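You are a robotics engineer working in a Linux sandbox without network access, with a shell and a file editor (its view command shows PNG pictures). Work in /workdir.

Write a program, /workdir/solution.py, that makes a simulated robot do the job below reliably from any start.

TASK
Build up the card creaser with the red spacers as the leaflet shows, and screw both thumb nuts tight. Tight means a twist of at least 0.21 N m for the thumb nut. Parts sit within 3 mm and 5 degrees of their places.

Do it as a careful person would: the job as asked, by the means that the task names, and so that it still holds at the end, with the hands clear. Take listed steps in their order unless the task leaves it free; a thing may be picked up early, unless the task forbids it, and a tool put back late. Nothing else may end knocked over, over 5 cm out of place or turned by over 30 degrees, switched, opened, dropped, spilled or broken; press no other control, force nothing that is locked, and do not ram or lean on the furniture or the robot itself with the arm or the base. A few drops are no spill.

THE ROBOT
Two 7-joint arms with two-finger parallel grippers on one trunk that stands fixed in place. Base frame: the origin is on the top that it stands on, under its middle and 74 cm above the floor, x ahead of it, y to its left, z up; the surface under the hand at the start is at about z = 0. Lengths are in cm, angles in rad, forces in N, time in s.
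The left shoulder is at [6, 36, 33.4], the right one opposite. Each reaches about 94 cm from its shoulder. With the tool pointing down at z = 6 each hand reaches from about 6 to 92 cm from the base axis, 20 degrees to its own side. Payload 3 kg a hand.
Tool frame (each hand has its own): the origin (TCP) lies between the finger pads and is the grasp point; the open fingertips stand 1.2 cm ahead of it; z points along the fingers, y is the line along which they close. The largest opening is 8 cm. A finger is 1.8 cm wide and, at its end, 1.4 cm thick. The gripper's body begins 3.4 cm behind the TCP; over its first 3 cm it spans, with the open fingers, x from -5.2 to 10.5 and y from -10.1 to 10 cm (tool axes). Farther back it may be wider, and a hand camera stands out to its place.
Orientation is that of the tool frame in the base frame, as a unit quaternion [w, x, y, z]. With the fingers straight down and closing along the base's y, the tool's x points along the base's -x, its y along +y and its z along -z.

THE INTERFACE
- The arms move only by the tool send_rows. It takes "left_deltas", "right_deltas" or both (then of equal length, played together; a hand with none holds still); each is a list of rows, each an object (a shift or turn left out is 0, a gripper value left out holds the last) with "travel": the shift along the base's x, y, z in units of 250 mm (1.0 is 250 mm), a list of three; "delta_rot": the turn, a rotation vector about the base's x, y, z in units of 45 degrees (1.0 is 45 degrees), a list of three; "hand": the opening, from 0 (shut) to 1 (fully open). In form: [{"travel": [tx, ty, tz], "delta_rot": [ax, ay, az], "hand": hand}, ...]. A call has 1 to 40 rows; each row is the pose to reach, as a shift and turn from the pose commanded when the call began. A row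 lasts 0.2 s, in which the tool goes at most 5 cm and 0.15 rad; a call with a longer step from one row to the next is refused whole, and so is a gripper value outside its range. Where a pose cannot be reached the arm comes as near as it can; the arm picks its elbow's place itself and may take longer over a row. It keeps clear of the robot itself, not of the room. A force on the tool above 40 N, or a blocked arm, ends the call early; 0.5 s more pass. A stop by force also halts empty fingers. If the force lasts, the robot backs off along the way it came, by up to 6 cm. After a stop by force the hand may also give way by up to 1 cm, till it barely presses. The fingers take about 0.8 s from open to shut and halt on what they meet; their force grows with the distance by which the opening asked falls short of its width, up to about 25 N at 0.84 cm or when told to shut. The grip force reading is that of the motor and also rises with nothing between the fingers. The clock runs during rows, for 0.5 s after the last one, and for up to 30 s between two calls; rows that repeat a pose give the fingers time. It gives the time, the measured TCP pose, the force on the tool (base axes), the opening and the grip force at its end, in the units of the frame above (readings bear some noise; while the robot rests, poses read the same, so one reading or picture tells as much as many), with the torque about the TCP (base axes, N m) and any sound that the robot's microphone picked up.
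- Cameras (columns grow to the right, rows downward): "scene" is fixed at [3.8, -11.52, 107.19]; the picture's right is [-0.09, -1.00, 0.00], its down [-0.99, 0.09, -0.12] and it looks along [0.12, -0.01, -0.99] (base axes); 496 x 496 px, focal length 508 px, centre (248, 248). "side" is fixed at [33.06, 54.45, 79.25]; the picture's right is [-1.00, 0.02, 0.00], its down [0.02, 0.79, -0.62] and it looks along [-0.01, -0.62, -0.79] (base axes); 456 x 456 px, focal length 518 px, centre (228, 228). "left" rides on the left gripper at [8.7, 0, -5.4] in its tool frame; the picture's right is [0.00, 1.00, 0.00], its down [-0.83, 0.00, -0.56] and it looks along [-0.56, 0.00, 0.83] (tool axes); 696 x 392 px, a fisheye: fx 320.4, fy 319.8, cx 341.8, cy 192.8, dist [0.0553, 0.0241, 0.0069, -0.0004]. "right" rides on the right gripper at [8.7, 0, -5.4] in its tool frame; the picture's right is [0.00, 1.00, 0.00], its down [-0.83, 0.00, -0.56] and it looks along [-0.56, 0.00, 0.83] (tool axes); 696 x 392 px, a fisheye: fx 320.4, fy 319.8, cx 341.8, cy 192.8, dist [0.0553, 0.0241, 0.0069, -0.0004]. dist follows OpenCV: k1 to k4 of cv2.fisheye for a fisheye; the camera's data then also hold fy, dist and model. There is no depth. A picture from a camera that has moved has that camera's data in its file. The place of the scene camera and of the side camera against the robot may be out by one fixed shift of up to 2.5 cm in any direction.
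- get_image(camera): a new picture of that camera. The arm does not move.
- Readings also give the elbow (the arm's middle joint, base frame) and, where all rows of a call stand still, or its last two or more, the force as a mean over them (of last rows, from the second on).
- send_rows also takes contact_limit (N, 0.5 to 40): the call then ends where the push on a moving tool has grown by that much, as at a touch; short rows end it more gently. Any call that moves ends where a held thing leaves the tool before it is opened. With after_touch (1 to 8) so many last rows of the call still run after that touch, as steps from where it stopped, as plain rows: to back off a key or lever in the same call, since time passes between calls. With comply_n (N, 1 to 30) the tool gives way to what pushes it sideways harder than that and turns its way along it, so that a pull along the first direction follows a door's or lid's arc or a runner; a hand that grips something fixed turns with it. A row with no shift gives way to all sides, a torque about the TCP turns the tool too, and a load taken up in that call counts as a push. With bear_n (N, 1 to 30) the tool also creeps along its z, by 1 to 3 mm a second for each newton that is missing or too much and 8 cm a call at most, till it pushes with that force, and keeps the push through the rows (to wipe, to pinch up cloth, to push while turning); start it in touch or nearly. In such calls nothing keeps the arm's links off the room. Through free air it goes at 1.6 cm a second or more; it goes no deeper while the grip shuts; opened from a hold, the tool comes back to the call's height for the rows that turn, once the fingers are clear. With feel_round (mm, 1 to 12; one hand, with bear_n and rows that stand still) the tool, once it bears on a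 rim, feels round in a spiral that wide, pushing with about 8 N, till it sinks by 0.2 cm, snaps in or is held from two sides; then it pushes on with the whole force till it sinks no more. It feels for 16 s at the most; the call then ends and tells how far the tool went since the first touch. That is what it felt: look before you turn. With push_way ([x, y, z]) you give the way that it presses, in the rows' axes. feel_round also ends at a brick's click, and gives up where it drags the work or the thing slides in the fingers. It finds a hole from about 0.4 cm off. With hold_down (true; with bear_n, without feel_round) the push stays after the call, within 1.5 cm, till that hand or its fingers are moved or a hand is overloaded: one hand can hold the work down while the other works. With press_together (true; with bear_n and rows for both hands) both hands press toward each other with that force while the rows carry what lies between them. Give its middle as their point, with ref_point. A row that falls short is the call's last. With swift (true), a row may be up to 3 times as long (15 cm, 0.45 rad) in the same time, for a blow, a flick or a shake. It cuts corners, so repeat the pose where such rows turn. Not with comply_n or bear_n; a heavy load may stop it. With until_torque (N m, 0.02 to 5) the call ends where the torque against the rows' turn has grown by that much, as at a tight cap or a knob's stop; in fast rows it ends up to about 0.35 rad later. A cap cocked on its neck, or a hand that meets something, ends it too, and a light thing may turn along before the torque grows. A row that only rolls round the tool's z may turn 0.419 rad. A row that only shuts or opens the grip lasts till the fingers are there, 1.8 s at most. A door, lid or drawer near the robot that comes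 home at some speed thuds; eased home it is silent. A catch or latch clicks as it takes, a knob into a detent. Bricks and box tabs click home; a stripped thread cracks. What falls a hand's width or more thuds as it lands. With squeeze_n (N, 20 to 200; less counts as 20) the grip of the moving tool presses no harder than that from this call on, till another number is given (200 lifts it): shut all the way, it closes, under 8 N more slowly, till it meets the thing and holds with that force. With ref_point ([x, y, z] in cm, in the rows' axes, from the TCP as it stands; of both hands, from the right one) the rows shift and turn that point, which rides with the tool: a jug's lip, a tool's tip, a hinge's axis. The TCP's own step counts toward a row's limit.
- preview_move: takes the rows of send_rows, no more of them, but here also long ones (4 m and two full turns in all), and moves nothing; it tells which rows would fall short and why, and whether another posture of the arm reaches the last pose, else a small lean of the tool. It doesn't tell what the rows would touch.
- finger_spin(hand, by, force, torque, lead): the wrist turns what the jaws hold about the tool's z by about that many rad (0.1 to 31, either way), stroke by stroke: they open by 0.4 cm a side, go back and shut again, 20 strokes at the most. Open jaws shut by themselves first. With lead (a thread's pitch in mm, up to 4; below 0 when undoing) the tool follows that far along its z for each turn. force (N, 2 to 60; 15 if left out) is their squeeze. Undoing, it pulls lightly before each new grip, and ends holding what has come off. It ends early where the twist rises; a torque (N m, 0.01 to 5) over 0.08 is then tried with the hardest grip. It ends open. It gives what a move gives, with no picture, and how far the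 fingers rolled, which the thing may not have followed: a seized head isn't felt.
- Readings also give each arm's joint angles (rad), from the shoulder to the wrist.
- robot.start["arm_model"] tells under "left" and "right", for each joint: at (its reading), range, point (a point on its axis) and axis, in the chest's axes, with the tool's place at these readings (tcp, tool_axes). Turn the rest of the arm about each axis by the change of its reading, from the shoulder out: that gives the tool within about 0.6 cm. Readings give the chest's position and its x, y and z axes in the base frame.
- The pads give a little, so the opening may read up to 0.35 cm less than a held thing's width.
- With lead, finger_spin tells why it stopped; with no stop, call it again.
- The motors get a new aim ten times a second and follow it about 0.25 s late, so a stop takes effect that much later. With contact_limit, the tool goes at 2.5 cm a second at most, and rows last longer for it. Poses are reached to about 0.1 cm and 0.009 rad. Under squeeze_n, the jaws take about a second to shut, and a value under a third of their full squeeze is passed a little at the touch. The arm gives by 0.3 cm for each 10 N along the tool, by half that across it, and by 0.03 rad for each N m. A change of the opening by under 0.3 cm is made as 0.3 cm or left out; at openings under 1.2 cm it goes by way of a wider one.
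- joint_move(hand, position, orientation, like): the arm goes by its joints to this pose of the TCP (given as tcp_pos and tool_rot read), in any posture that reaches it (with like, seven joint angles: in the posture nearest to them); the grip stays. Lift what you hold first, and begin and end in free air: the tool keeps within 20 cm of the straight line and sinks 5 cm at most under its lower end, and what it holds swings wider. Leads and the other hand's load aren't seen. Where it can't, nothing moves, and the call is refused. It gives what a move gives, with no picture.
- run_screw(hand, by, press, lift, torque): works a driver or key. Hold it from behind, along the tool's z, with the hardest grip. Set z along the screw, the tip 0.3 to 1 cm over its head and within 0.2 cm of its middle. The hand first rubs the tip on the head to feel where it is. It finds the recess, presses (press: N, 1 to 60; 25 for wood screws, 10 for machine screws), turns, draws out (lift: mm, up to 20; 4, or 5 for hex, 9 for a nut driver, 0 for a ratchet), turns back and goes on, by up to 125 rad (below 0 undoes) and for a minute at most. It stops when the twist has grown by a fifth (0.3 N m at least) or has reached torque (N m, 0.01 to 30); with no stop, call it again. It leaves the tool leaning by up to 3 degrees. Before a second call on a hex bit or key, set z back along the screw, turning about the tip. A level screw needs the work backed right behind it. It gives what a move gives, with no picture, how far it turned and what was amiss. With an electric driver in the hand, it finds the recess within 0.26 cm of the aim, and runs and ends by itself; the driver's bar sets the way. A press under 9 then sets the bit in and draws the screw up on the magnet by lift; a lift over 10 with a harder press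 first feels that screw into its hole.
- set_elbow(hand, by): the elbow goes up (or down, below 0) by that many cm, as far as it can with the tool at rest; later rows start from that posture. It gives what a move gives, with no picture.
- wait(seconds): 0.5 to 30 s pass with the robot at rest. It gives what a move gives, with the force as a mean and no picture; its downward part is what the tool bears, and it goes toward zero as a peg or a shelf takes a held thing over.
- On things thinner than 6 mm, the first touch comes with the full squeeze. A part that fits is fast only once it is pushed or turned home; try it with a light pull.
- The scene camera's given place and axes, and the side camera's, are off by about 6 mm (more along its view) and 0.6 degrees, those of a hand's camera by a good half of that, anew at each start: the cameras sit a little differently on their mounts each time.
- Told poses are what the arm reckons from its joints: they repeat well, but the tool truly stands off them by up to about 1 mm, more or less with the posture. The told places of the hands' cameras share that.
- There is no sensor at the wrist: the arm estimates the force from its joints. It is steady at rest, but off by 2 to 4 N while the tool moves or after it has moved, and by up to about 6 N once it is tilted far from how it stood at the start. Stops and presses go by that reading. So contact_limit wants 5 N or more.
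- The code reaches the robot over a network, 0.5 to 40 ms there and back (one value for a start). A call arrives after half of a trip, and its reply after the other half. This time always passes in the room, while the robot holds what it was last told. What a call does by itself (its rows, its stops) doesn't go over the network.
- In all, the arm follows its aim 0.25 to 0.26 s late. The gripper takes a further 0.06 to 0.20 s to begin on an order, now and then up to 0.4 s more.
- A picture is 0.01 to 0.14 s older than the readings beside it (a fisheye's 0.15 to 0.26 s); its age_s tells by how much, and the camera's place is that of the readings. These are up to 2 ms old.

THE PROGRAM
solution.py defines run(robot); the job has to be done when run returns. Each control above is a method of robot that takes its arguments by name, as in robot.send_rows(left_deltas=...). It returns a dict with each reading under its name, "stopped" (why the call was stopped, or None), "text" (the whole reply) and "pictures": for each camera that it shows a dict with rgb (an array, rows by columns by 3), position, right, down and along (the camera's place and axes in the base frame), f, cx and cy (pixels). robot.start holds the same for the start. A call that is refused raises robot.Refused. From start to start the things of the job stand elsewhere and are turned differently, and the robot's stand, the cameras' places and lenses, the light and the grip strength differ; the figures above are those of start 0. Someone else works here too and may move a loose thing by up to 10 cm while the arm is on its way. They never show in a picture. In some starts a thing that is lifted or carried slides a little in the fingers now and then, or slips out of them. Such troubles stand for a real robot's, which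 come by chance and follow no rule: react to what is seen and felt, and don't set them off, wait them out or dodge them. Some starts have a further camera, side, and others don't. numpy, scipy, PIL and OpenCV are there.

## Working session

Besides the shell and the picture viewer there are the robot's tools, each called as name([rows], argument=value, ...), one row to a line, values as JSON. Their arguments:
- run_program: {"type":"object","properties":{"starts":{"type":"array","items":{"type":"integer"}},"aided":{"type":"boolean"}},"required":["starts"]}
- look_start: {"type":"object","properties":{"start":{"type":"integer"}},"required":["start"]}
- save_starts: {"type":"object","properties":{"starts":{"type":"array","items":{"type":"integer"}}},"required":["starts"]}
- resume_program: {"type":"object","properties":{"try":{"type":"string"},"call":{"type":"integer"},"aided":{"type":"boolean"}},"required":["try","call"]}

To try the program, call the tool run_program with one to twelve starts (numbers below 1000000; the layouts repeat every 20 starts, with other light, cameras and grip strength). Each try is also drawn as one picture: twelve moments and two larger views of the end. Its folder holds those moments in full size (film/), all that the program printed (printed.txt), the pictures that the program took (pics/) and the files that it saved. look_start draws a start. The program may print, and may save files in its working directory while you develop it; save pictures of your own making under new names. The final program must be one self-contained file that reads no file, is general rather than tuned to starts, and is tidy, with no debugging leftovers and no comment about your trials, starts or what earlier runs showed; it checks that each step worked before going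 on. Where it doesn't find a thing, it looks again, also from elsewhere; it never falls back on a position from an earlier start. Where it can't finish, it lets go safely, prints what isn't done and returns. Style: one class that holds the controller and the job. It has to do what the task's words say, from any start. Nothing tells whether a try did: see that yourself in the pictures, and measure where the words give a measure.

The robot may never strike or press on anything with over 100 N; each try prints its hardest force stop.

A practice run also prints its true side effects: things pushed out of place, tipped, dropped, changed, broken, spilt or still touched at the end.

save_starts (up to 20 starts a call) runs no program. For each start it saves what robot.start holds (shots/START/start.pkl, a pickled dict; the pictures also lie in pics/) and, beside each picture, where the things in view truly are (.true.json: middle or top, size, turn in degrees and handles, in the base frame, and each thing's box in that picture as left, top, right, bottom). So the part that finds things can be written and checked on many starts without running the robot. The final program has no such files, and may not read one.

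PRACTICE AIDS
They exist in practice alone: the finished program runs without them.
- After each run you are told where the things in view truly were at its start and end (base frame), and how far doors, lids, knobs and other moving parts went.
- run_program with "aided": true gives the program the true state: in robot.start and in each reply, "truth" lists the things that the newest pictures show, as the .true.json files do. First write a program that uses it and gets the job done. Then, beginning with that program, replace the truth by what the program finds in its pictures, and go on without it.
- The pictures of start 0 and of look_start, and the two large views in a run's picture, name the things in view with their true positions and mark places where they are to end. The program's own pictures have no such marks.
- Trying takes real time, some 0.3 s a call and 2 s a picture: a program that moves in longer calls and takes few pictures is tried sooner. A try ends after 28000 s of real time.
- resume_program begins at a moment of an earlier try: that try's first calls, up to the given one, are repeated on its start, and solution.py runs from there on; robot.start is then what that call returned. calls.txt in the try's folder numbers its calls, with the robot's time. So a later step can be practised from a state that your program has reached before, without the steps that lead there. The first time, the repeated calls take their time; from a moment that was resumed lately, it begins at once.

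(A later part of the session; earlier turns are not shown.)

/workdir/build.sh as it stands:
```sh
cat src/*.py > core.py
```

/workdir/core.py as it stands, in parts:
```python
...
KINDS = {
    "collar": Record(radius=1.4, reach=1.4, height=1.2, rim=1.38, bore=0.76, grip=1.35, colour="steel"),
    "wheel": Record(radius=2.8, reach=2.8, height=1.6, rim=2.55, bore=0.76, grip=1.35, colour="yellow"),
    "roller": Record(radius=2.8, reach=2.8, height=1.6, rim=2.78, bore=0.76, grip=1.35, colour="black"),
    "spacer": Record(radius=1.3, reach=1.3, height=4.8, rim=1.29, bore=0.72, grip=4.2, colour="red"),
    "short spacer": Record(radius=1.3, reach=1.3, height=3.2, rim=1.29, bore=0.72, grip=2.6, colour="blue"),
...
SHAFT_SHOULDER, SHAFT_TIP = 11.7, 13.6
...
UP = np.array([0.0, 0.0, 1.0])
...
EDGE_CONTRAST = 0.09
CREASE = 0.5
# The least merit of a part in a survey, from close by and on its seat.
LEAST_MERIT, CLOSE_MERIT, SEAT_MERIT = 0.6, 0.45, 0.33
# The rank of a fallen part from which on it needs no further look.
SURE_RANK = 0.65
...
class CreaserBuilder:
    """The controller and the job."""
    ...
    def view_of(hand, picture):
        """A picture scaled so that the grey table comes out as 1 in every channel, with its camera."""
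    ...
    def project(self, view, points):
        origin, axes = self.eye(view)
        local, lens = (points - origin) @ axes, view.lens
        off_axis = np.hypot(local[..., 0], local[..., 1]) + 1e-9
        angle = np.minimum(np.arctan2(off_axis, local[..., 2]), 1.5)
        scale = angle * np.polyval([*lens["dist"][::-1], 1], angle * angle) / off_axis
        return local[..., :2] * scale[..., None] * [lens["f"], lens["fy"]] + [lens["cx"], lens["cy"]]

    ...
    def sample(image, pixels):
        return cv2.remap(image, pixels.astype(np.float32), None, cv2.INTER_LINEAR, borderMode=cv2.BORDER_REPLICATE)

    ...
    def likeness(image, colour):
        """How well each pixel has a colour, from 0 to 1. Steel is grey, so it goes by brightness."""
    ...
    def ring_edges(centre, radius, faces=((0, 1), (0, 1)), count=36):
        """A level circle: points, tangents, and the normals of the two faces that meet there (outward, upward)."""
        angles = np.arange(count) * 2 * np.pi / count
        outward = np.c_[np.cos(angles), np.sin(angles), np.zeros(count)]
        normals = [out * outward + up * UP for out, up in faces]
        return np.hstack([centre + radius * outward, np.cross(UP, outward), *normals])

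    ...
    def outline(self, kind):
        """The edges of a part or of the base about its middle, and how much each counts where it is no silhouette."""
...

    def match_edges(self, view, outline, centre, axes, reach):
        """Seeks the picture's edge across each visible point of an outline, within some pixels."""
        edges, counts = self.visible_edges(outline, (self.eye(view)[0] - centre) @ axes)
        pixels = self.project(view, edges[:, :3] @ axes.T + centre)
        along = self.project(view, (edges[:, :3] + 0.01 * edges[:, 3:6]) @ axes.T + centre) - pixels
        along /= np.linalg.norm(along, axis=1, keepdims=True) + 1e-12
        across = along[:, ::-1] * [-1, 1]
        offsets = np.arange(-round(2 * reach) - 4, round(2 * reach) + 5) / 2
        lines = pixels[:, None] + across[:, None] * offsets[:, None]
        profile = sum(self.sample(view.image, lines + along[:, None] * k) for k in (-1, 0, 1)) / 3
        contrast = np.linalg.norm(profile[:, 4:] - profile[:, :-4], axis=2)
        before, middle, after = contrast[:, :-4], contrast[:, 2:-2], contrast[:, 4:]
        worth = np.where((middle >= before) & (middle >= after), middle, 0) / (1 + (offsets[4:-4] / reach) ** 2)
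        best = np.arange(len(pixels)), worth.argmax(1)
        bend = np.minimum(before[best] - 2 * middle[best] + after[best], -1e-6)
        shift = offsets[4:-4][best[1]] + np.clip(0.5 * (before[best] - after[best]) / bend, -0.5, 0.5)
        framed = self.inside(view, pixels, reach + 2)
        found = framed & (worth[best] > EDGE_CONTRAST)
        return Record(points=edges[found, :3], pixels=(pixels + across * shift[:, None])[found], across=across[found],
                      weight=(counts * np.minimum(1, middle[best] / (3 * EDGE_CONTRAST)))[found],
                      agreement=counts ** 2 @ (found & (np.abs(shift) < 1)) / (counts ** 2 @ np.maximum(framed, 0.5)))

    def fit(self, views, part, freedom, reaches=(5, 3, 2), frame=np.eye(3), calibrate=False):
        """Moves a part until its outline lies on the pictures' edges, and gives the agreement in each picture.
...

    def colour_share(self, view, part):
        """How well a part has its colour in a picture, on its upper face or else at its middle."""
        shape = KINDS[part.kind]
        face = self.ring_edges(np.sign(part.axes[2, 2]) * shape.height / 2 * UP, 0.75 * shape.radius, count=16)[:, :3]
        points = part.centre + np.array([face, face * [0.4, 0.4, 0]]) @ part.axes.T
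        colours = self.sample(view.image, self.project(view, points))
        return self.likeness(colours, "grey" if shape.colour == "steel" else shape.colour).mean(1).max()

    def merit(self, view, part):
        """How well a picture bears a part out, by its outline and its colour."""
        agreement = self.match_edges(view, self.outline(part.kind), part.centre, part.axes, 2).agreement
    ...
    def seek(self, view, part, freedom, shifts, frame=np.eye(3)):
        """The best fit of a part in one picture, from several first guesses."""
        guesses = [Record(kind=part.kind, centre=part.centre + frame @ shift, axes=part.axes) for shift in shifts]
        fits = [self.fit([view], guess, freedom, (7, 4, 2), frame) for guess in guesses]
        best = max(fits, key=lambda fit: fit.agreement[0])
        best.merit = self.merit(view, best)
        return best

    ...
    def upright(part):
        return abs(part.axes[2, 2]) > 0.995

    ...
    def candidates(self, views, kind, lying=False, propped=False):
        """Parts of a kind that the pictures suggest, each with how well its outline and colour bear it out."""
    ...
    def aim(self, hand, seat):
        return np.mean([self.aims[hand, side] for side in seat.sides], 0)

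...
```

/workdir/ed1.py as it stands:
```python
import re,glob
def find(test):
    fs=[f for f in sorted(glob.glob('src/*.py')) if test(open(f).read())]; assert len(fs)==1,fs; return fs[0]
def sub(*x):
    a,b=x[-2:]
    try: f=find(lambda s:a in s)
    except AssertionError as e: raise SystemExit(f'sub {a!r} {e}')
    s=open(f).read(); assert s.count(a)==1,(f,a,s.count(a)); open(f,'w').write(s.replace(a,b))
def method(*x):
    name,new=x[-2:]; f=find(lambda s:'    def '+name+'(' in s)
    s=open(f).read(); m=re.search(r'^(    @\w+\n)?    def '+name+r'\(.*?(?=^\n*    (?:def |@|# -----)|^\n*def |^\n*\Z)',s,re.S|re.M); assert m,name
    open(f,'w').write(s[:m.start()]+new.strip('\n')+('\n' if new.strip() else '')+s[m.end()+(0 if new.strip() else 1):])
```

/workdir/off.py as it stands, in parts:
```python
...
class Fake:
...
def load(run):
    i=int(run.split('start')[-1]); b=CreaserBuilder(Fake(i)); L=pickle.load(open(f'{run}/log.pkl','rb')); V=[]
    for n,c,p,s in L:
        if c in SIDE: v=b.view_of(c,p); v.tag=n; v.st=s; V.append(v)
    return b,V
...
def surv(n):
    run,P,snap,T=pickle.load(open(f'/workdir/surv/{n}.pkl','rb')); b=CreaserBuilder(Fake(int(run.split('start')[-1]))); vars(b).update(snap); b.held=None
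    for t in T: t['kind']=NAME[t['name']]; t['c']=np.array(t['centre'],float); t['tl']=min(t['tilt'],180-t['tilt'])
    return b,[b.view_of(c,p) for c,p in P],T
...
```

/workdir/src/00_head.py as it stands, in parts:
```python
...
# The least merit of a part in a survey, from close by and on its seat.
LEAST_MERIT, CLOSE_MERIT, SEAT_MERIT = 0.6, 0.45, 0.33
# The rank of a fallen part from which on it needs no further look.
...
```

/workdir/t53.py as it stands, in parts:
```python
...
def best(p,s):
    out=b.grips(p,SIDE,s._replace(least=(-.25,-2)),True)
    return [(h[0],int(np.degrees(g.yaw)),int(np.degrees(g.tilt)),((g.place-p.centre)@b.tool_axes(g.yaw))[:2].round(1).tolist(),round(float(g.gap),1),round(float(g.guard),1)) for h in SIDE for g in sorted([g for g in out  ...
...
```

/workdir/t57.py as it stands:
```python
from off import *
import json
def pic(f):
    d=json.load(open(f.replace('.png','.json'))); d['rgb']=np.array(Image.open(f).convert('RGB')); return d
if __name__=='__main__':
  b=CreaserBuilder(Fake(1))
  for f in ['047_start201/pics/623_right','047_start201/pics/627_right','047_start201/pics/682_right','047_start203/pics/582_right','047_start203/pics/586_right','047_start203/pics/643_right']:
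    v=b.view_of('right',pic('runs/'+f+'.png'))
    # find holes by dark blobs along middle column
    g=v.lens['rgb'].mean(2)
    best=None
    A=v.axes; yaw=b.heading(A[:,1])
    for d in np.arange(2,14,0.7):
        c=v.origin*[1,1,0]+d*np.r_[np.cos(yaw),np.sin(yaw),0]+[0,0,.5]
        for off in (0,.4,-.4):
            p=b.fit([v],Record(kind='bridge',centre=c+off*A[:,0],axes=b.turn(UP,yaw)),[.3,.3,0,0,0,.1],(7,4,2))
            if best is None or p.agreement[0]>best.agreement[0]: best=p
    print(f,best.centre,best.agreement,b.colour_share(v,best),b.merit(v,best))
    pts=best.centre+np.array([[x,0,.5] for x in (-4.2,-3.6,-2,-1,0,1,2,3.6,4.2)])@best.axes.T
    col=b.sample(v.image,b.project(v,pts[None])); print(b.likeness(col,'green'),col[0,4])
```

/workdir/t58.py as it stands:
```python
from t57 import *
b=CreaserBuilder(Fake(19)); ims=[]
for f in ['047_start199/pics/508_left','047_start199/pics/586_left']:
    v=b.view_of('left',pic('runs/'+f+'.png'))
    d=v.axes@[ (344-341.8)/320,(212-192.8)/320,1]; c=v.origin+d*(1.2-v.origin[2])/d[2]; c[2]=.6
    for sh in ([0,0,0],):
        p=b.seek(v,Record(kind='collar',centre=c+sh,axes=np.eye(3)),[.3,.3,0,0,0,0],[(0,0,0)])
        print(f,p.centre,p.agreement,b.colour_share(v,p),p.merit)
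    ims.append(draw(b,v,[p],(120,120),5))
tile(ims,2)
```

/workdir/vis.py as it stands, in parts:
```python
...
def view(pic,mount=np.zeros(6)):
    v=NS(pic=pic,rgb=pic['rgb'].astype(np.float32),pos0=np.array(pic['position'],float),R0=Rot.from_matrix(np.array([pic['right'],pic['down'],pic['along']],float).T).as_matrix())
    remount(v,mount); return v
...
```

```bash
cd /workdir; cat rec.py; for f in runs/04[156]_start*/trace.txt runs/03[45]_start*/trace.txt; do grep -a -B4 "not between the fingers" $f | grep -av "^--" | sed "s|^|$(basename $(dirname $f)) |" | cut -c1-200 | grep -a "fit take\|STOP\|>>>" ; done | head -70
```

```text
import pickle, time, numpy as np
class Rec:
    "robot proxy that logs pictures and calls"
    def __init__(s,robot): s.r=robot; s.start=robot.start; s.Refused=robot.Refused; s.log=[]; s.calls=[]; s.tag=''; s.st=dict(robot.start); s.n=0; s.info=None
    def __getattr__(s,name):
        f=getattr(s.r,name)
        def g(**kw):
            t=time.time(); s.n+=1
            try: r=f(**kw)
            except s.Refused as e: s.calls.append((name,kw,{'refused':str(e)},time.time()-t)); raise
            s.st.update(r); lite={k:v for k,v in s.st.items() if k not in('pictures','arm_model')}
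            s.calls.append((name,kw,{k:v for k,v in r.items() if k not in('pictures','truth')},time.time()-t))
            if name=='get_image': s.log.append((s.tag,kw['camera'],r['pictures'][kw['camera']],{**lite,'call':s.n,'info':s.info() if s.info else None}))
            return r
        return g
    def save(s): pickle.dump(s.log,open('log.pkl','wb')); pickle.dump(s.calls,open('calls.pkl','wb'))
041_start156 [164 t226 r193]     fit take [38, 39] [12.63 -4.28  0.72] d [ 0.43  0.18 -0.83] rot [0. 0. 0.] [0.79 0.08]
041_start156 [164 t226 r193]     fit take [39] [12.36 -4.39  0.89] d [-2.68 -1.12  1.77] rot [0. 0. 0.] [0.17]
041_start156 [165 t228 r194] >>> Setback: the roller is not between the fingers.
041_start157 [109 t146 r135]     fit take [26, 27] [ 31.56 -15.23   0.5 ] d [-0.72 -0.19 -1.05] rot [0. 0. 0.] [0.81 0.04]
041_start157 [109 t146 r136]     fit take [27] [ 31.58 -15.19   0.49] d [ 0.19  0.32 -0.07] rot [0. 0. 0.] [0.04]
041_start157 [110 t147 r136] >>> Setback: the collar is not between the fingers.
045_start60 [422 t559 r520]     fit take [89, 90] [  9.5  -24.18   0.58] d [ 0.24 -0.06 -0.22] rot [0. 0. 0.] [0.62 0.85]
045_start60 [422 t559 r521]     fit take [90] [  9.52 -24.17   0.43] d [ 0.19  0.1  -1.43] rot [0. 0. 0.] [0.87]
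045_start60 [423 t560 r521] >>> Setback: the collar is not between the fingers.
045_start60 [489 t641 r651]     fit take [97, 98] [  9.51 -24.18   0.5 ] d [-0.04 -0.19 -1.04] rot [0. 0. 0.] [0.66 0.93]
045_start60 [489 t641 r651]     fit take [98] [  9.52 -24.17   0.39] d [ 0.07  0.11 -1.06] rot [0. 0. 0.] [0.85]
045_start60 [490 t643 r652] >>> Setback: the collar is not between the fingers.
045_start75 [100 t136 r149]     fit take [25, 26] [35.06 -5.05  0.54] d [ 0.19 -0.35 -0.55] rot [0. 0. 0.] [0.88 0.09]
045_start75 [100 t136 r149]     fit take [26] [35.05 -5.03  0.56] d [-0.05  0.17  0.19] rot [0. 0. 0.] [0.08]
045_start75 [101 t138 r150] >>> Setback: the collar is not between the fingers.
046_start154 [636 t1038 r876]     fit take [128, 129] [11.63 -5.22  0.93] d [-0.13 -0.05  0.34] rot [0. 0. 0.] [0.79 0.03]
046_start154 [636 t1038 r876]     fit take [129] [11.6  -5.2   0.94] d [-0.35  0.14  0.08] rot [0. 0. 0.] [0.03]
046_start154 [637 t1039 r877] >>> Setback: the nut is not between the fingers.
046_start183 [105 t144 r145]     fit take [23, 24] [30.73 15.46  0.58] d [ 0.17 -0.   -0.24] rot [0. 0. 0.] [0.65 0.  ]
046_start183 [105 t144 r145]     fit take [24] [30.62 15.29  0.55] d [-1.03 -1.69 -0.27] rot [0. 0. 0.] [0.05]
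046_start183 [106 t146 r146] >>> Setback: the collar is not between the fingers.
034_start80 [125 t150 r141]     fit take [25, 26] [33.41 -7.45  0.57] d [ 0.13 -0.21 -0.34] rot [0. 0. 0.] [0.91 0.  ]
034_start80 [125 t150 r141]     fit take [26] [33.52 -7.26  0.51] d [ 1.18  1.9  -0.53] rot [0. 0. 0.] [0.02]
034_start80 [126 t151 r142] >>> Setback: the collar is not between the fingers.
035_start106 [250 t337 r319]     fit take [55, 56] [27.35 23.02  2.39] d [-0.03  0.1  -0.13] rot [0. 0. 0.] [0.78 0.08]
035_start106 [250 t337 r319]     fit take [56] [27.66 22.34  2.87] d [ 3.07 -6.83  4.82] rot [0. 0. 0.] [0.1]
035_start106 [251 t338 r320] >>> Setback: the spacer is not between the fingers.
035_start107 [82 t111 r117]     fit take [20, 21] [35.16  0.44  0.62] d [-0.08  0.15  0.24] rot [0. 0. 0.] [0.9 0. ]
035_start107 [82 t111 r117]     fit take [21] [35.    0.34  0.71] d [-1.61 -1.04  0.83] rot [0. 0. 0.] [0.04]
035_start107 [83 t112 r118] >>> Setback: the collar is not between the fingers.
035_start113 [233 t348 r359]     fit take [52, 53] [40.57 28.37  0.77] d [ 0.2   0.04 -0.32] rot [0. 0. 0.] [0.84 0.02]
035_start113 [233 t348 r359]     fit take [53] [40.51 28.51  1.03] d [-0.57  1.4   2.61] rot [0. 0. 0.] [0.07]
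035_start113 [234 t349 r360] >>> Setback: the wheel is not between the fingers.
035_start137 [108 t148 r133]     fit take [26, 27] [ 31.65 -15.16   0.49] d [-0.74 -0.26 -1.09] rot [0. 0. 0.] [0.76 0.04]
035_start137 [108 t148 r133]     fit take [27] [ 31.63 -15.34   0.41] d [-0.22 -1.77 -0.82] rot [0. 0. 0.] [0.07]
035_start137 [109 t149 r134] >>> Setback: the collar is not between the fingers.
```

```bash
cd /workdir; export OMP_NUM_THREADS=1; cp core.py core_before32.py; cat > ed32.py <<'E'
from ed1 import *
sub('''    def match_edges(self, view, outline, centre, axes, reach):
        """Seeks the picture's edge across each visible point of an outline, within some pixels."""''',
'''    def match_edges(self, view, outline, centre, axes, reach, slack=1):
        """Seeks the picture's edge across each visible point of an outline. reach and slack are in pixels."""''')
sub('''        found = framed & (worth[best] > EDGE_CONTRAST)
''','''        found = framed & (worth[best] > EDGE_CONTRAST)
        agreeing = found & (np.abs(shift) < slack)
''')
sub('''agreement=counts ** 2 @ (found & (np.abs(shift) < 1)) / (counts ** 2 @ np.maximum(framed, 0.5)))''',
'''agreement=counts ** 2 @ agreeing / (counts ** 2 @ np.maximum(framed, 0.5)))''')
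method('colour_share','''
    def colour_share(self, view, part):
        """How well a part has its colour in a picture: on its upper face, at its middle or at an end of the bridge."""
        shape = KINDS[part.kind]
        face = self.ring_edges(np.sign(part.axes[2, 2]) * shape.height / 2 * UP, 0.75 * shape.radius, count=16)[:, :3]
        end = [shape.reach - shape.radius, 0, 0]
        points = part.centre + np.array([face, face * [0.4, 0.4, 0], face + end, face - end]) @ part.axes.T
        colours = self.sample(view.image, self.project(view, points))
        return self.likeness(colours, "grey" if shape.colour == "steel" else shape.colour).mean(1).max()
''')
method('merit','''
    def merit(self, view, part, slack=1):
        """How well a picture bears a part out, by its outline and its colour."""
        agreement = self.match_edges(view, self.outline(part.kind), part.centre, part.axes, 2, slack).agreement
        return agreement * min(1, self.colour_share(view, part) / 0.6)
''')
sub('''        """The best fit of a part in one picture, from several first guesses."""''','''        """The best fit of a part in one picture from close by, from several first guesses."""''')
sub('''        best.merit = self.merit(view, best)
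''','''        best.merit = self.merit(view, best, CHAMFER_SLACK)
''')
sub('''CREASE = 0.5
''','''CREASE = 0.5
# From close by a glaring face draws the picture's edge in by the width of a chamfer, in pixels.
CHAMFER_SLACK = 2
''')
E
python3 ed32.py && sh build.sh && cat > t59.py <<'E'
from off import *
import re,sys,core_before32 as old
rng=np.random.default_rng(0); out=[]
for run in sys.argv[2:]:
    try: L=pickle.load(open(run+'/log.pkl','rb'))
    except Exception: continue
    i=int(run.split('start')[-1]); b=CreaserBuilder(Fake(i)); o=old.CreaserBuilder(Fake(i)); kind=None
    for line in open(run+'/trace.txt'):
        m=re.search(r'PICK (\w+) \[(.*?)\]',line)
        if m: kind=m[1]; c0=np.array(m[2].split(),float)
        m=re.search(r'seek take (\d+) \[(.*?)\].*\] ([\d.]+)$',line)
        if not m: continue
        tag,cam,p,st=L[int(m[1])]; snap=pickle.loads(st['info']['snap']); vars(b).update(snap); vars(o).update(snap)
        part=min((q for q in b.parts if q.kind==kind),key=lambda q:np.linalg.norm(q.centre-c0))
        v=b.view_of(cam,p); loose=0 if b.upright(part) else .1; turns=[loose,loose,.1 if kind=='bridge' else loose]
        free=[.3,.3,loose*(abs(part.axes[2,2])>.1),*turns]
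        c=np.array(m[2].split(),float)
        g=b.fit([v],Record(kind=kind,centre=c,axes=part.axes),free,(4,2))
        row=[run[5:],int(m[1]),kind,b.upright(part),float(m[3]),o.merit(v,g),b.merit(v,g,2)]
        if rng.random()<.25:
            a=rng.random()*6.28; d=rng.uniform(1.2,3)
            g=b.seek(v,Record(kind=kind,centre=c+[d*np.cos(a),d*np.sin(a),0],axes=part.axes),free,[(x,y,0) for x in (0,.5,-.5) for y in (0,.5,-.5)])
            row+=[d,np.linalg.norm(g.centre-c),o.merit(v,g),g.merit]
        out.append(row)
pickle.dump(out,open(sys.argv[1],'wb'))
E
(python3 t59.py o0.pkl runs/041_start* runs/046_start* runs/035_start* &  python3 t59.py o1.pkl runs/045_start* runs/034_start* ; wait) 2>&1 | tail; python3 - <<'E'
import pickle,numpy as np
R=pickle.load(open('/workdir/o0.pkl','rb'))+pickle.load(open('/workdir/o1.pkl','rb'))
print(len(R))
for r in sorted(R,key=lambda r:r[5])[:45]: print(*r[:4],np.round(r[4:7],2))
print('neg')
N=[r for r in R if len(r)>7 and r[8]>.4]; print(len(N))
for r in sorted(N,key=lambda r:-r[10])[:25]: print(*r[:4],np.round(r[7:],2))
E
```

```text
1000
046_start137 108 bridge True [0. 0. 0.]
034_start87 55 spacer True [0. 0. 0.]
034_start91 66 wheel True [0. 0. 0.]
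034_start93 23 collar True [0. 0. 0.]
034_start86 89 roller True [0.11 0.1  0.14]
041_start152 20 collar True [0.11 0.11 0.11]
034_start86 250 spacer True [0.14 0.14 0.16]
034_start86 219 spacer True [0.17 0.14 0.16]
034_start86 31 collar True [0.17 0.15 0.28]
034_start86 96 roller True [0.18 0.15 0.26]
034_start86 193 spacer True [0.15 0.15 0.19]
034_start86 51 collar True [0.18 0.18 0.26]
034_start86 64 collar True [0.19 0.18 0.23]
034_start86 128 spacer True [0.19 0.18 0.26]
034_start86 38 collar True [0.2  0.18 0.25]
034_start86 180 spacer True [0.19 0.19 0.25]
034_start86 121 spacer True [0.23 0.21 0.33]
034_start86 167 spacer True [0.21 0.22 0.25]
045_start137 128 bridge True [0.23 0.23 0.92]
034_start86 206 spacer True [0.28 0.24 0.38]
034_start86 141 spacer True [0.25 0.25 0.32]
034_start86 263 spacer True [0.27 0.26 0.37]
035_start137 112 bridge True [0.28 0.27 0.92]
034_start86 154 spacer True [0.31 0.32 0.37]
034_start86 232 spacer True [0.36 0.37 0.49]
035_start113 34 collar True [0.42 0.42 0.59]
041_start173 107 collar True [0.46 0.46 0.87]
034_start98 16 collar True [0.47 0.46 0.58]
045_start173 107 collar True [0.5  0.49 0.85]
046_start154 27 collar True [0.5  0.49 0.81]
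034_start86 245 spacer True [0.52 0.51 0.84]
034_start98 85 collar True [0.52 0.53 0.76]
041_start145 20 collar True [0.53 0.53 0.68]
035_start113 23 collar True [0.57 0.54 0.66]
041_start173 96 collar True [0.56 0.56 0.7 ]
034_start98 79 collar True [0.57 0.56 0.76]
045_start173 96 collar True [0.57 0.58 0.71]
034_start99 93 collar True [0.59 0.58 0.83]
034_start82 31 collar True [0.58 0.59 0.77]
034_start98 73 roller True [0.6  0.59 0.81]
035_start137 107 bridge True [0.59 0.59 0.88]
041_start160 31 collar True [0.59 0.59 0.72]
045_start173 23 collar True [0.6  0.6  0.77]
045_start97 100 bridge True [0.64 0.61 0.83]
034_start98 34 roller True [0.61 0.61 0.81]
neg
236
034_start97 59 spacer False [1.78 1.12 0.4  0.56]
041_start143 68 spacer True [1.26 0.46 0.39 0.55]
045_start152 20 collar True [1.35 0.68 0.44 0.55]
035_start133 77 spacer True [1.56 0.57 0.33 0.52]
045_start183 117 collar True [1.55 0.63 0.33 0.48]
034_start98 16 collar True [1.21 0.62 0.27 0.46]
041_start144 105 collar True [1.35 0.67 0.3  0.45]
041_start149 70 wheel True [1.32 0.48 0.24 0.44]
035_start117 61 wheel True [1.25 0.5  0.27 0.43]
041_start149 46 wheel True [1.23 0.52 0.29 0.41]
045_start156 44 spacer True [1.23 0.53 0.3  0.41]
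041_start144 122 nut True [1.31 0.95 0.25 0.4 ]
034_start80 108 bridge True [1.22 0.83 0.35 0.39]
045_start48 62 wheel True [1.33 0.56 0.26 0.39]
034_start82 93 collar True [1.39 0.62 0.24 0.38]
046_start154 50 spacer True [1.37 0.6  0.27 0.38]
034_start99 18 collar True [2.01 1.37 0.25 0.38]
035_start106 37 wheel True [1.42 0.43 0.23 0.38]
041_start160 60 spacer True [1.33 0.59 0.3  0.37]
034_start95 98 collar True [1.6  0.72 0.26 0.36]
046_start154 136 nut True [1.51 0.95 0.23 0.36]
035_start106 63 spacer True [1.6  0.57 0.21 0.35]
046_start137 20 collar True [1.24 0.6  0.21 0.35]
035_start93 126 collar True [1.8  0.92 0.25 0.35]
046_start154 32 collar True [1.36 0.86 0.24 0.35]
```

```bash
cd /workdir; export OMP_NUM_THREADS=1; python3 t58.py; python3 t57.py | grep ^047; ls surv | wc -l; cat > t60.py <<'E'
from off import *
import sys,core_before32 as old
N=len(glob.glob('surv/*.pkl')); k=int(sys.argv[1])
for n in range(k,N,2):
    try: b,V,T=surv(n)
    except Exception as e: continue
    t=[t for t in T if t['kind']=='bridge']
    if not t or b.leaflet is None: continue
    res=[]
    for propped in (False,True):
        for p in b.candidates(V,'bridge',False,propped): res.append((round(float(p.rank),2),round(float(p.merit),2),round(float(np.linalg.norm(p.centre-t[0]['c'])),1),int(propped)))
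    res.sort(reverse=True); good=[r for r in res if r[2]<.5]; bad=[r for r in res if r[2]>=.5]
    print(n,t[0]['c'],'good',good[:1],'bad',bad[:1],'!!' if (not good or (bad and bad[0][0]>good[0][0]-.15) or good[0][1]<.68) else '',flush=True)
E
(timeout 550 python3 t60.py 0 > o1.txt & timeout 550 python3 t60.py 1 > o2.txt; wait); cat o1.txt o2.txt | wc -l; grep -h '!!' o1.txt o2.txt; head -5 o1.txt
```

```text
047_start199/pics/508_left [ 4.55 21.14  0.6 ] [0.3] 1.0 0.8039702233250621
047_start199/pics/586_left [ 4.58 21.18  0.6 ] [0.29] 1.0 0.8039702233250621
047_start201/pics/623_right [37.43 17.35  0.5 ] [0.75] 1.0 0.7465277777777778
047_start201/pics/627_right [37.4  17.35  0.5 ] [0.61] 0.6479689 0.6111111111111112
047_start201/pics/682_right [37.42 17.38  0.5 ] [0.73] 0.9033837 0.7326388888888888
047_start203/pics/582_right [36.58 18.03  0.5 ] [0.34] 0.9435369 0.34285714285714286
047_start203/pics/586_right [39.39 13.11  0.5 ] [0.76] 0.5523577 0.7032331037852498
047_start203/pics/643_right [39.4  15.14  0.5 ] [0.75] 0.6479291 0.7465277777777778
50
43
0 [38.6 12.1  0.5] good [(0.82, 0.89, 0.0, 0)] bad [(0.35, 0.41, 3.2, 0)] 
2 [38.6 12.1  0.5] good [(0.81, 0.9, 0.0, 0)] bad [(0.34, 0.38, 3.7, 0)] 
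4 [  8.6 -12.3   0.5] good [(0.9, 0.94, 0.1, 0)] bad [(0.22, 0.29, 5.3, 1)] 
6 [  8.6 -12.3   0.5] good [(0.92, 0.95, 0.1, 0)] bad [(0.19, 0.25, 5.3, 1)] 
8 [  8.6 -12.3   0.5] good [(0.8, 0.96, 0.1, 0)] bad [(0.18, 0.33, 5.0, 1)] 
```

```bash
cd /workdir; export OMP_NUM_THREADS=1; sed -i 's/LEAST_MERIT, CLOSE_MERIT, SEAT_MERIT = 0.6, 0.45, 0.33/LEAST_MERIT, CLOSE_MERIT, SEAT_MERIT = 0.6, 0.5, 0.33/' src/00_head.py; sh build.sh; python3 - <<'E'
import re,glob,numpy as np
S=[];Nn=[]
for f in glob.glob('runs/04[156]_start*/trace.txt')+glob.glob('runs/03[45]_start*/trace.txt'):
    if '034_start86' in f: continue
    kind=None;last=None
    for l in open(f):
        m=re.search(r'PICK (\w+)',l)
        if m: kind=m[1]
        m=re.search(r'SEAT (\w+) (.*)',l)
        if m:
            v=eval(m[2]); S.append((v[2] if v else 0,m[1],f[5:-10],v))
        m=re.search(r'fit take \[(\d+), (\d+)\].*\[([\d. ]+)\]$',l)
        if m: last=float(m[3].split()[1]); continue
        m=re.search(r'fit take \[(\d+)\].*\[([\d. ]+)\]$',l)
        if m and last is not None: Nn.append((max(last,float(m[2])),kind,f[5:-10],m[1])); last=None
print(len(S)); 
for s in sorted(S,key=lambda s:s[0])[:22]: print(s)
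print(len(Nn))
for s in sorted(Nn)[:30]: print(s)
E
```

```text
635
(0.4, 'collar', '041_start146', ([0.6, 0.4, -1.1], [0.31, 0.49], 0.4))
(0.42, 'collar', '034_start91', ([-0.1, -0.0, 0.4], [0.44, 0.41], 0.42))
(0.44, 'roller', '045_start173', ([0.2, 0.4, -0.1], [0.45, 0.42], 0.44))
(0.44, 'roller', '035_start113', ([0.5, -0.4, -0.0], [0.44, 0.44], 0.44))
(0.45, 'collar', '041_start167', ([0.5, 0.6, -0.8], [0.51, 0.39], 0.45))
(0.45, 'collar', '045_start75', ([0.3, -0.8, -0.2], [0.44, 0.45], 0.45))
(0.45, 'collar', '046_start156', ([0.5, 0.5, -0.9], [0.43, 0.47], 0.45))
(0.45, 'bridge', '034_start91', ([0.1, 0.7, 2.2], [0.56, 0.34], 0.45))
(0.46, 'collar', '034_start98', ([0.4, -0.3, -0.9], [0.43, 0.49], 0.46))
(0.46, 'collar', '034_start98', ([0.3, -0.3, -0.2], [0.41, 0.52], 0.46))
(0.47, 'roller', '041_start173', ([-0.2, 0.5, -0.9], [0.48, 0.47], 0.47))
(0.47, 'collar', '046_start60', ([0.3, -0.4, 0.7], [0.43, 0.51], 0.47))
(0.47, 'roller', '046_start137', ([0.5, 0.2, -0.4], [0.5, 0.44], 0.47))
(0.47, 'collar', '035_start86', ([0.1, -0.0, 0.2], [0.43, 0.51], 0.47))
(0.48, 'collar', '045_start156', ([0.0, 0.2, -1.1], [0.5, 0.46], 0.48))
(0.48, 'collar', '045_start156', ([0.0, 0.1, -0.4], [0.49, 0.47], 0.48))
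(0.48, 'collar', '045_start97', ([0.6, -0.2, -0.8], [0.46, 0.49], 0.48))
(0.48, 'roller', '046_start60', ([0.6, -0.1, 0.5], [0.5, 0.47], 0.48))
(0.48, 'collar', '041_start152', ([0.2, -0.1, 0.1], [0.51, 0.45], 0.48))
(0.48, 'collar', '045_start152', ([0.2, 0.5, -0.0], [0.5, 0.45], 0.48))
(0.48, 'collar', '041_start156', ([0.1, 0.1, -0.9], [0.49, 0.47], 0.48))
(0.48, 'roller', '035_start137', ([0.4, 0.2, -0.9], [0.55, 0.41], 0.48))
966
(0.02, 'collar', '034_start80', '26')
(0.03, 'nut', '046_start154', '129')
(0.04, 'collar', '035_start107', '21')
(0.04, 'collar', '041_start157', '27')
(0.05, 'collar', '046_start183', '24')
(0.07, 'collar', '035_start137', '27')
(0.07, 'wheel', '035_start113', '53')
(0.09, 'collar', '045_start75', '26')
(0.1, 'spacer', '035_start106', '56')
(0.17, 'roller', '041_start156', '39')
(0.55, 'nut', '034_start99', '117')
(0.56, 'collar', '034_start98', '86')
(0.58, 'bridge', '046_start154', '107')
(0.6, 'bridge', '034_start91', '108')
(0.6, 'nut', '041_start167', '141')
(0.61, 'bridge', '034_start94', '107')
(0.61, 'bridge', '041_start174', '107')
(0.61, 'collar', '046_start154', '96')
(0.62, 'nut', '046_start154', '118')
(0.63, 'collar', '045_start154', '85')
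(0.63, 'roller', '034_start94', '74')
(0.64, 'bridge', '045_start154', '107')
(0.64, 'collar', '034_start99', '94')
(0.64, 'nut', '034_start87', '120')
(0.64, 'spacer', '041_start152', '58')
(0.64, 'wheel', '045_start75', '94')
(0.64, 'wheel', '046_start75', '91')
(0.65, 'nut', '046_start97', '102')
(0.66, 'collar', '034_start94', '28')
(0.66, 'collar', '035_start113', '132')
```

```bash
cd /workdir; export OMP_NUM_THREADS=1; cat > t61.py <<'E'
from off import *
import sys
out=[]
def judge(b,hand,seat,views):
    expected=seat.centre+b.aim(hand,seat); foot=seat.centre[2]-KINDS[seat.kind].height/2
    guesses=[Record(kind=seat.kind,centre=expected+lift*UP,axes=seat.axes) for lift in (0,.4,SHAFT_SHOULDER-foot,SHAFT_TIP-foot) if lift>=0]
    fits=[b.fit(views,g,[.1,.1,.2,0,0,0],(6,3,2)) for g in guesses]; r=[]
    for slack in (1,1.5,2):
        for p in fits: p.merit=np.mean([b.merit(v,p,slack) for v in views]); p.seated=abs(p.centre[2]-expected[2])<.4
        best=max(fits,key=lambda p:p.merit+.1*p.seated); r.append((round(float(best.merit),2),bool(best.seated)))
    return r
for run in sys.argv[2:]:
    try: L=pickle.load(open(run+'/log.pkl','rb'))
    except Exception: continue
    b=CreaserBuilder(Fake(int(run.split('start')[-1]))); n=0
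    while n<len(L)-1:
        if L[n][0]=='inspect_seat' and L[n+1][0]=='inspect_seat':
            vars(b).update(pickle.loads(L[n][3]['info']['snap'])); hand=L[n][1]; V=[b.view_of(hand,L[k][2]) for k in (n,n+1)]
            k=L[n][3]['info']['seat']; seat=b.seats[k]
            out.append(('pos',run[5:],n,seat.kind,judge(b,hand,seat,V)))
            nxt=[s for s in b.seats[k+1:] if set(s.sides)&set(seat.sides) and (len(s.sides)==1 or k==9)][:1]
            if nxt and k!=8 and all((hand,x) in b.aims for x in nxt[0].sides): out.append(('neg',run[5:],n,nxt[0].kind,judge(b,hand,nxt[0],V)))
            n+=1
        n+=1
pickle.dump(out,open(sys.argv[1],'wb'))
E
(python3 t61.py o0.pkl runs/041_start* runs/046_start* runs/035_start* &  python3 t61.py o1.pkl runs/045_start* runs/034_start9* ; wait) 2>&1 | tail; python3 - <<'E'
import pickle,numpy as np
R=pickle.load(open('/workdir/o0.pkl','rb'))+pickle.load(open('/workdir/o1.pkl','rb'))
for k in range(3):
    P=sorted((r[4][k][0],r[3]) for r in R if r[0]=='pos'); N=sorted((r[4][k][0],r[3],r[4][k][1]) for r in R if r[0]=='neg')[::-1]
    print(k,len(P),'unseated',sum(not r[4][k][1] for r in R if r[0]=='pos'),P[:10]); print('  neg',len(N),N[:10])
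E
```

```text
0 596 unseated 0 [(0.4, 'collar'), (0.42, 'collar'), (0.44, 'roller'), (0.44, 'roller'), (0.45, 'bridge'), (0.45, 'collar'), (0.45, 'collar'), (0.45, 'collar'), (0.46, 'collar'), (0.46, 'collar')]
  neg 469 [(0.28, 'collar', False), (0.27, 'collar', False), (0.27, 'collar', False), (0.27, 'collar', False), (0.26, 'collar', True), (0.25, 'collar', True), (0.25, 'collar', True), (0.25, 'collar', True), (0.25, 'collar', True), (0.25, 'collar', True)]
1 596 unseated 0 [(0.48, 'roller'), (0.5, 'roller'), (0.51, 'roller'), (0.52, 'collar'), (0.52, 'roller'), (0.52, 'roller'), (0.53, 'collar'), (0.53, 'roller'), (0.53, 'roller'), (0.54, 'collar')]
  neg 469 [(0.34, 'collar', True), (0.34, 'collar', False), (0.33, 'collar', False), (0.33, 'collar', False), (0.33, 'collar', False), (0.32, 'collar', True), (0.32, 'collar', True), (0.32, 'collar', True), (0.32, 'collar', False), (0.32, 'collar', False)]
2 596 unseated 0 [(0.51, 'roller'), (0.53, 'roller'), (0.53, 'roller'), (0.54, 'roller'), (0.55, 'roller'), (0.55, 'roller'), (0.55, 'roller'), (0.55, 'roller'), (0.56, 'roller'), (0.57, 'roller')]
  neg 469 [(0.41, 'collar', True), (0.39, 'collar', False), (0.38, 'collar', True), (0.38, 'collar', True), (0.38, 'collar', False), (0.38, 'collar', False), (0.38, 'collar', False), (0.37, 'collar', True), (0.37, 'collar', True), (0.37, 'collar', False)]
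```

```bash
cd /workdir; cp core.py final4.py; cp final4.py solution.py; diff final3.py final4.py; awk 'length>120' solution.py; python3 -c "import solution"
```

```text
103a104,105
> # From close by a glaring face draws the picture's edge in by the width of a chamfer, in pixels.
> CHAMFER_SLACK = 2
105c107
< LEAST_MERIT, CLOSE_MERIT, SEAT_MERIT = 0.6, 0.45, 0.33
---
> LEAST_MERIT, CLOSE_MERIT, SEAT_MERIT = 0.6, 0.5, 0.33
528,529c530,531
<     def match_edges(self, view, outline, centre, axes, reach):
<         """Seeks the picture's edge across each visible point of an outline, within some pixels."""
---
>     def match_edges(self, view, outline, centre, axes, reach, slack=1):
>         """Seeks the picture's edge across each visible point of an outline. reach and slack are in pixels."""
545a548
>         agreeing = found & (np.abs(shift) < slack)
548c551
<                       agreement=counts ** 2 @ (found & (np.abs(shift) < 1)) / (counts ** 2 @ np.maximum(framed, 0.5)))
---
>                       agreement=counts ** 2 @ agreeing / (counts ** 2 @ np.maximum(framed, 0.5)))
584c587
<         """How well a part has its colour in a picture, on its upper face or else at its middle."""
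---
>         """How well a part has its colour in a picture: on its upper face, at its middle or at an end of the bridge."""
587c590,591
<         points = part.centre + np.array([face, face * [0.4, 0.4, 0]]) @ part.axes.T
---
>         end = [shape.reach - shape.radius, 0, 0]
>         points = part.centre + np.array([face, face * [0.4, 0.4, 0], face + end, face - end]) @ part.axes.T
591c595
<     def merit(self, view, part):
---
>     def merit(self, view, part, slack=1):
593c597
<         agreement = self.match_edges(view, self.outline(part.kind), part.centre, part.axes, 2).agreement
---
>         agreement = self.match_edges(view, self.outline(part.kind), part.centre, part.axes, 2, slack).agreement
597c601
<         """The best fit of a part in one picture, from several first guesses."""
---
>         """The best fit of a part in one picture from close by, from several first guesses."""
601c605
<         best.merit = self.merit(view, best)
---
>         best.merit = self.merit(view, best, CHAMFER_SLACK)
```

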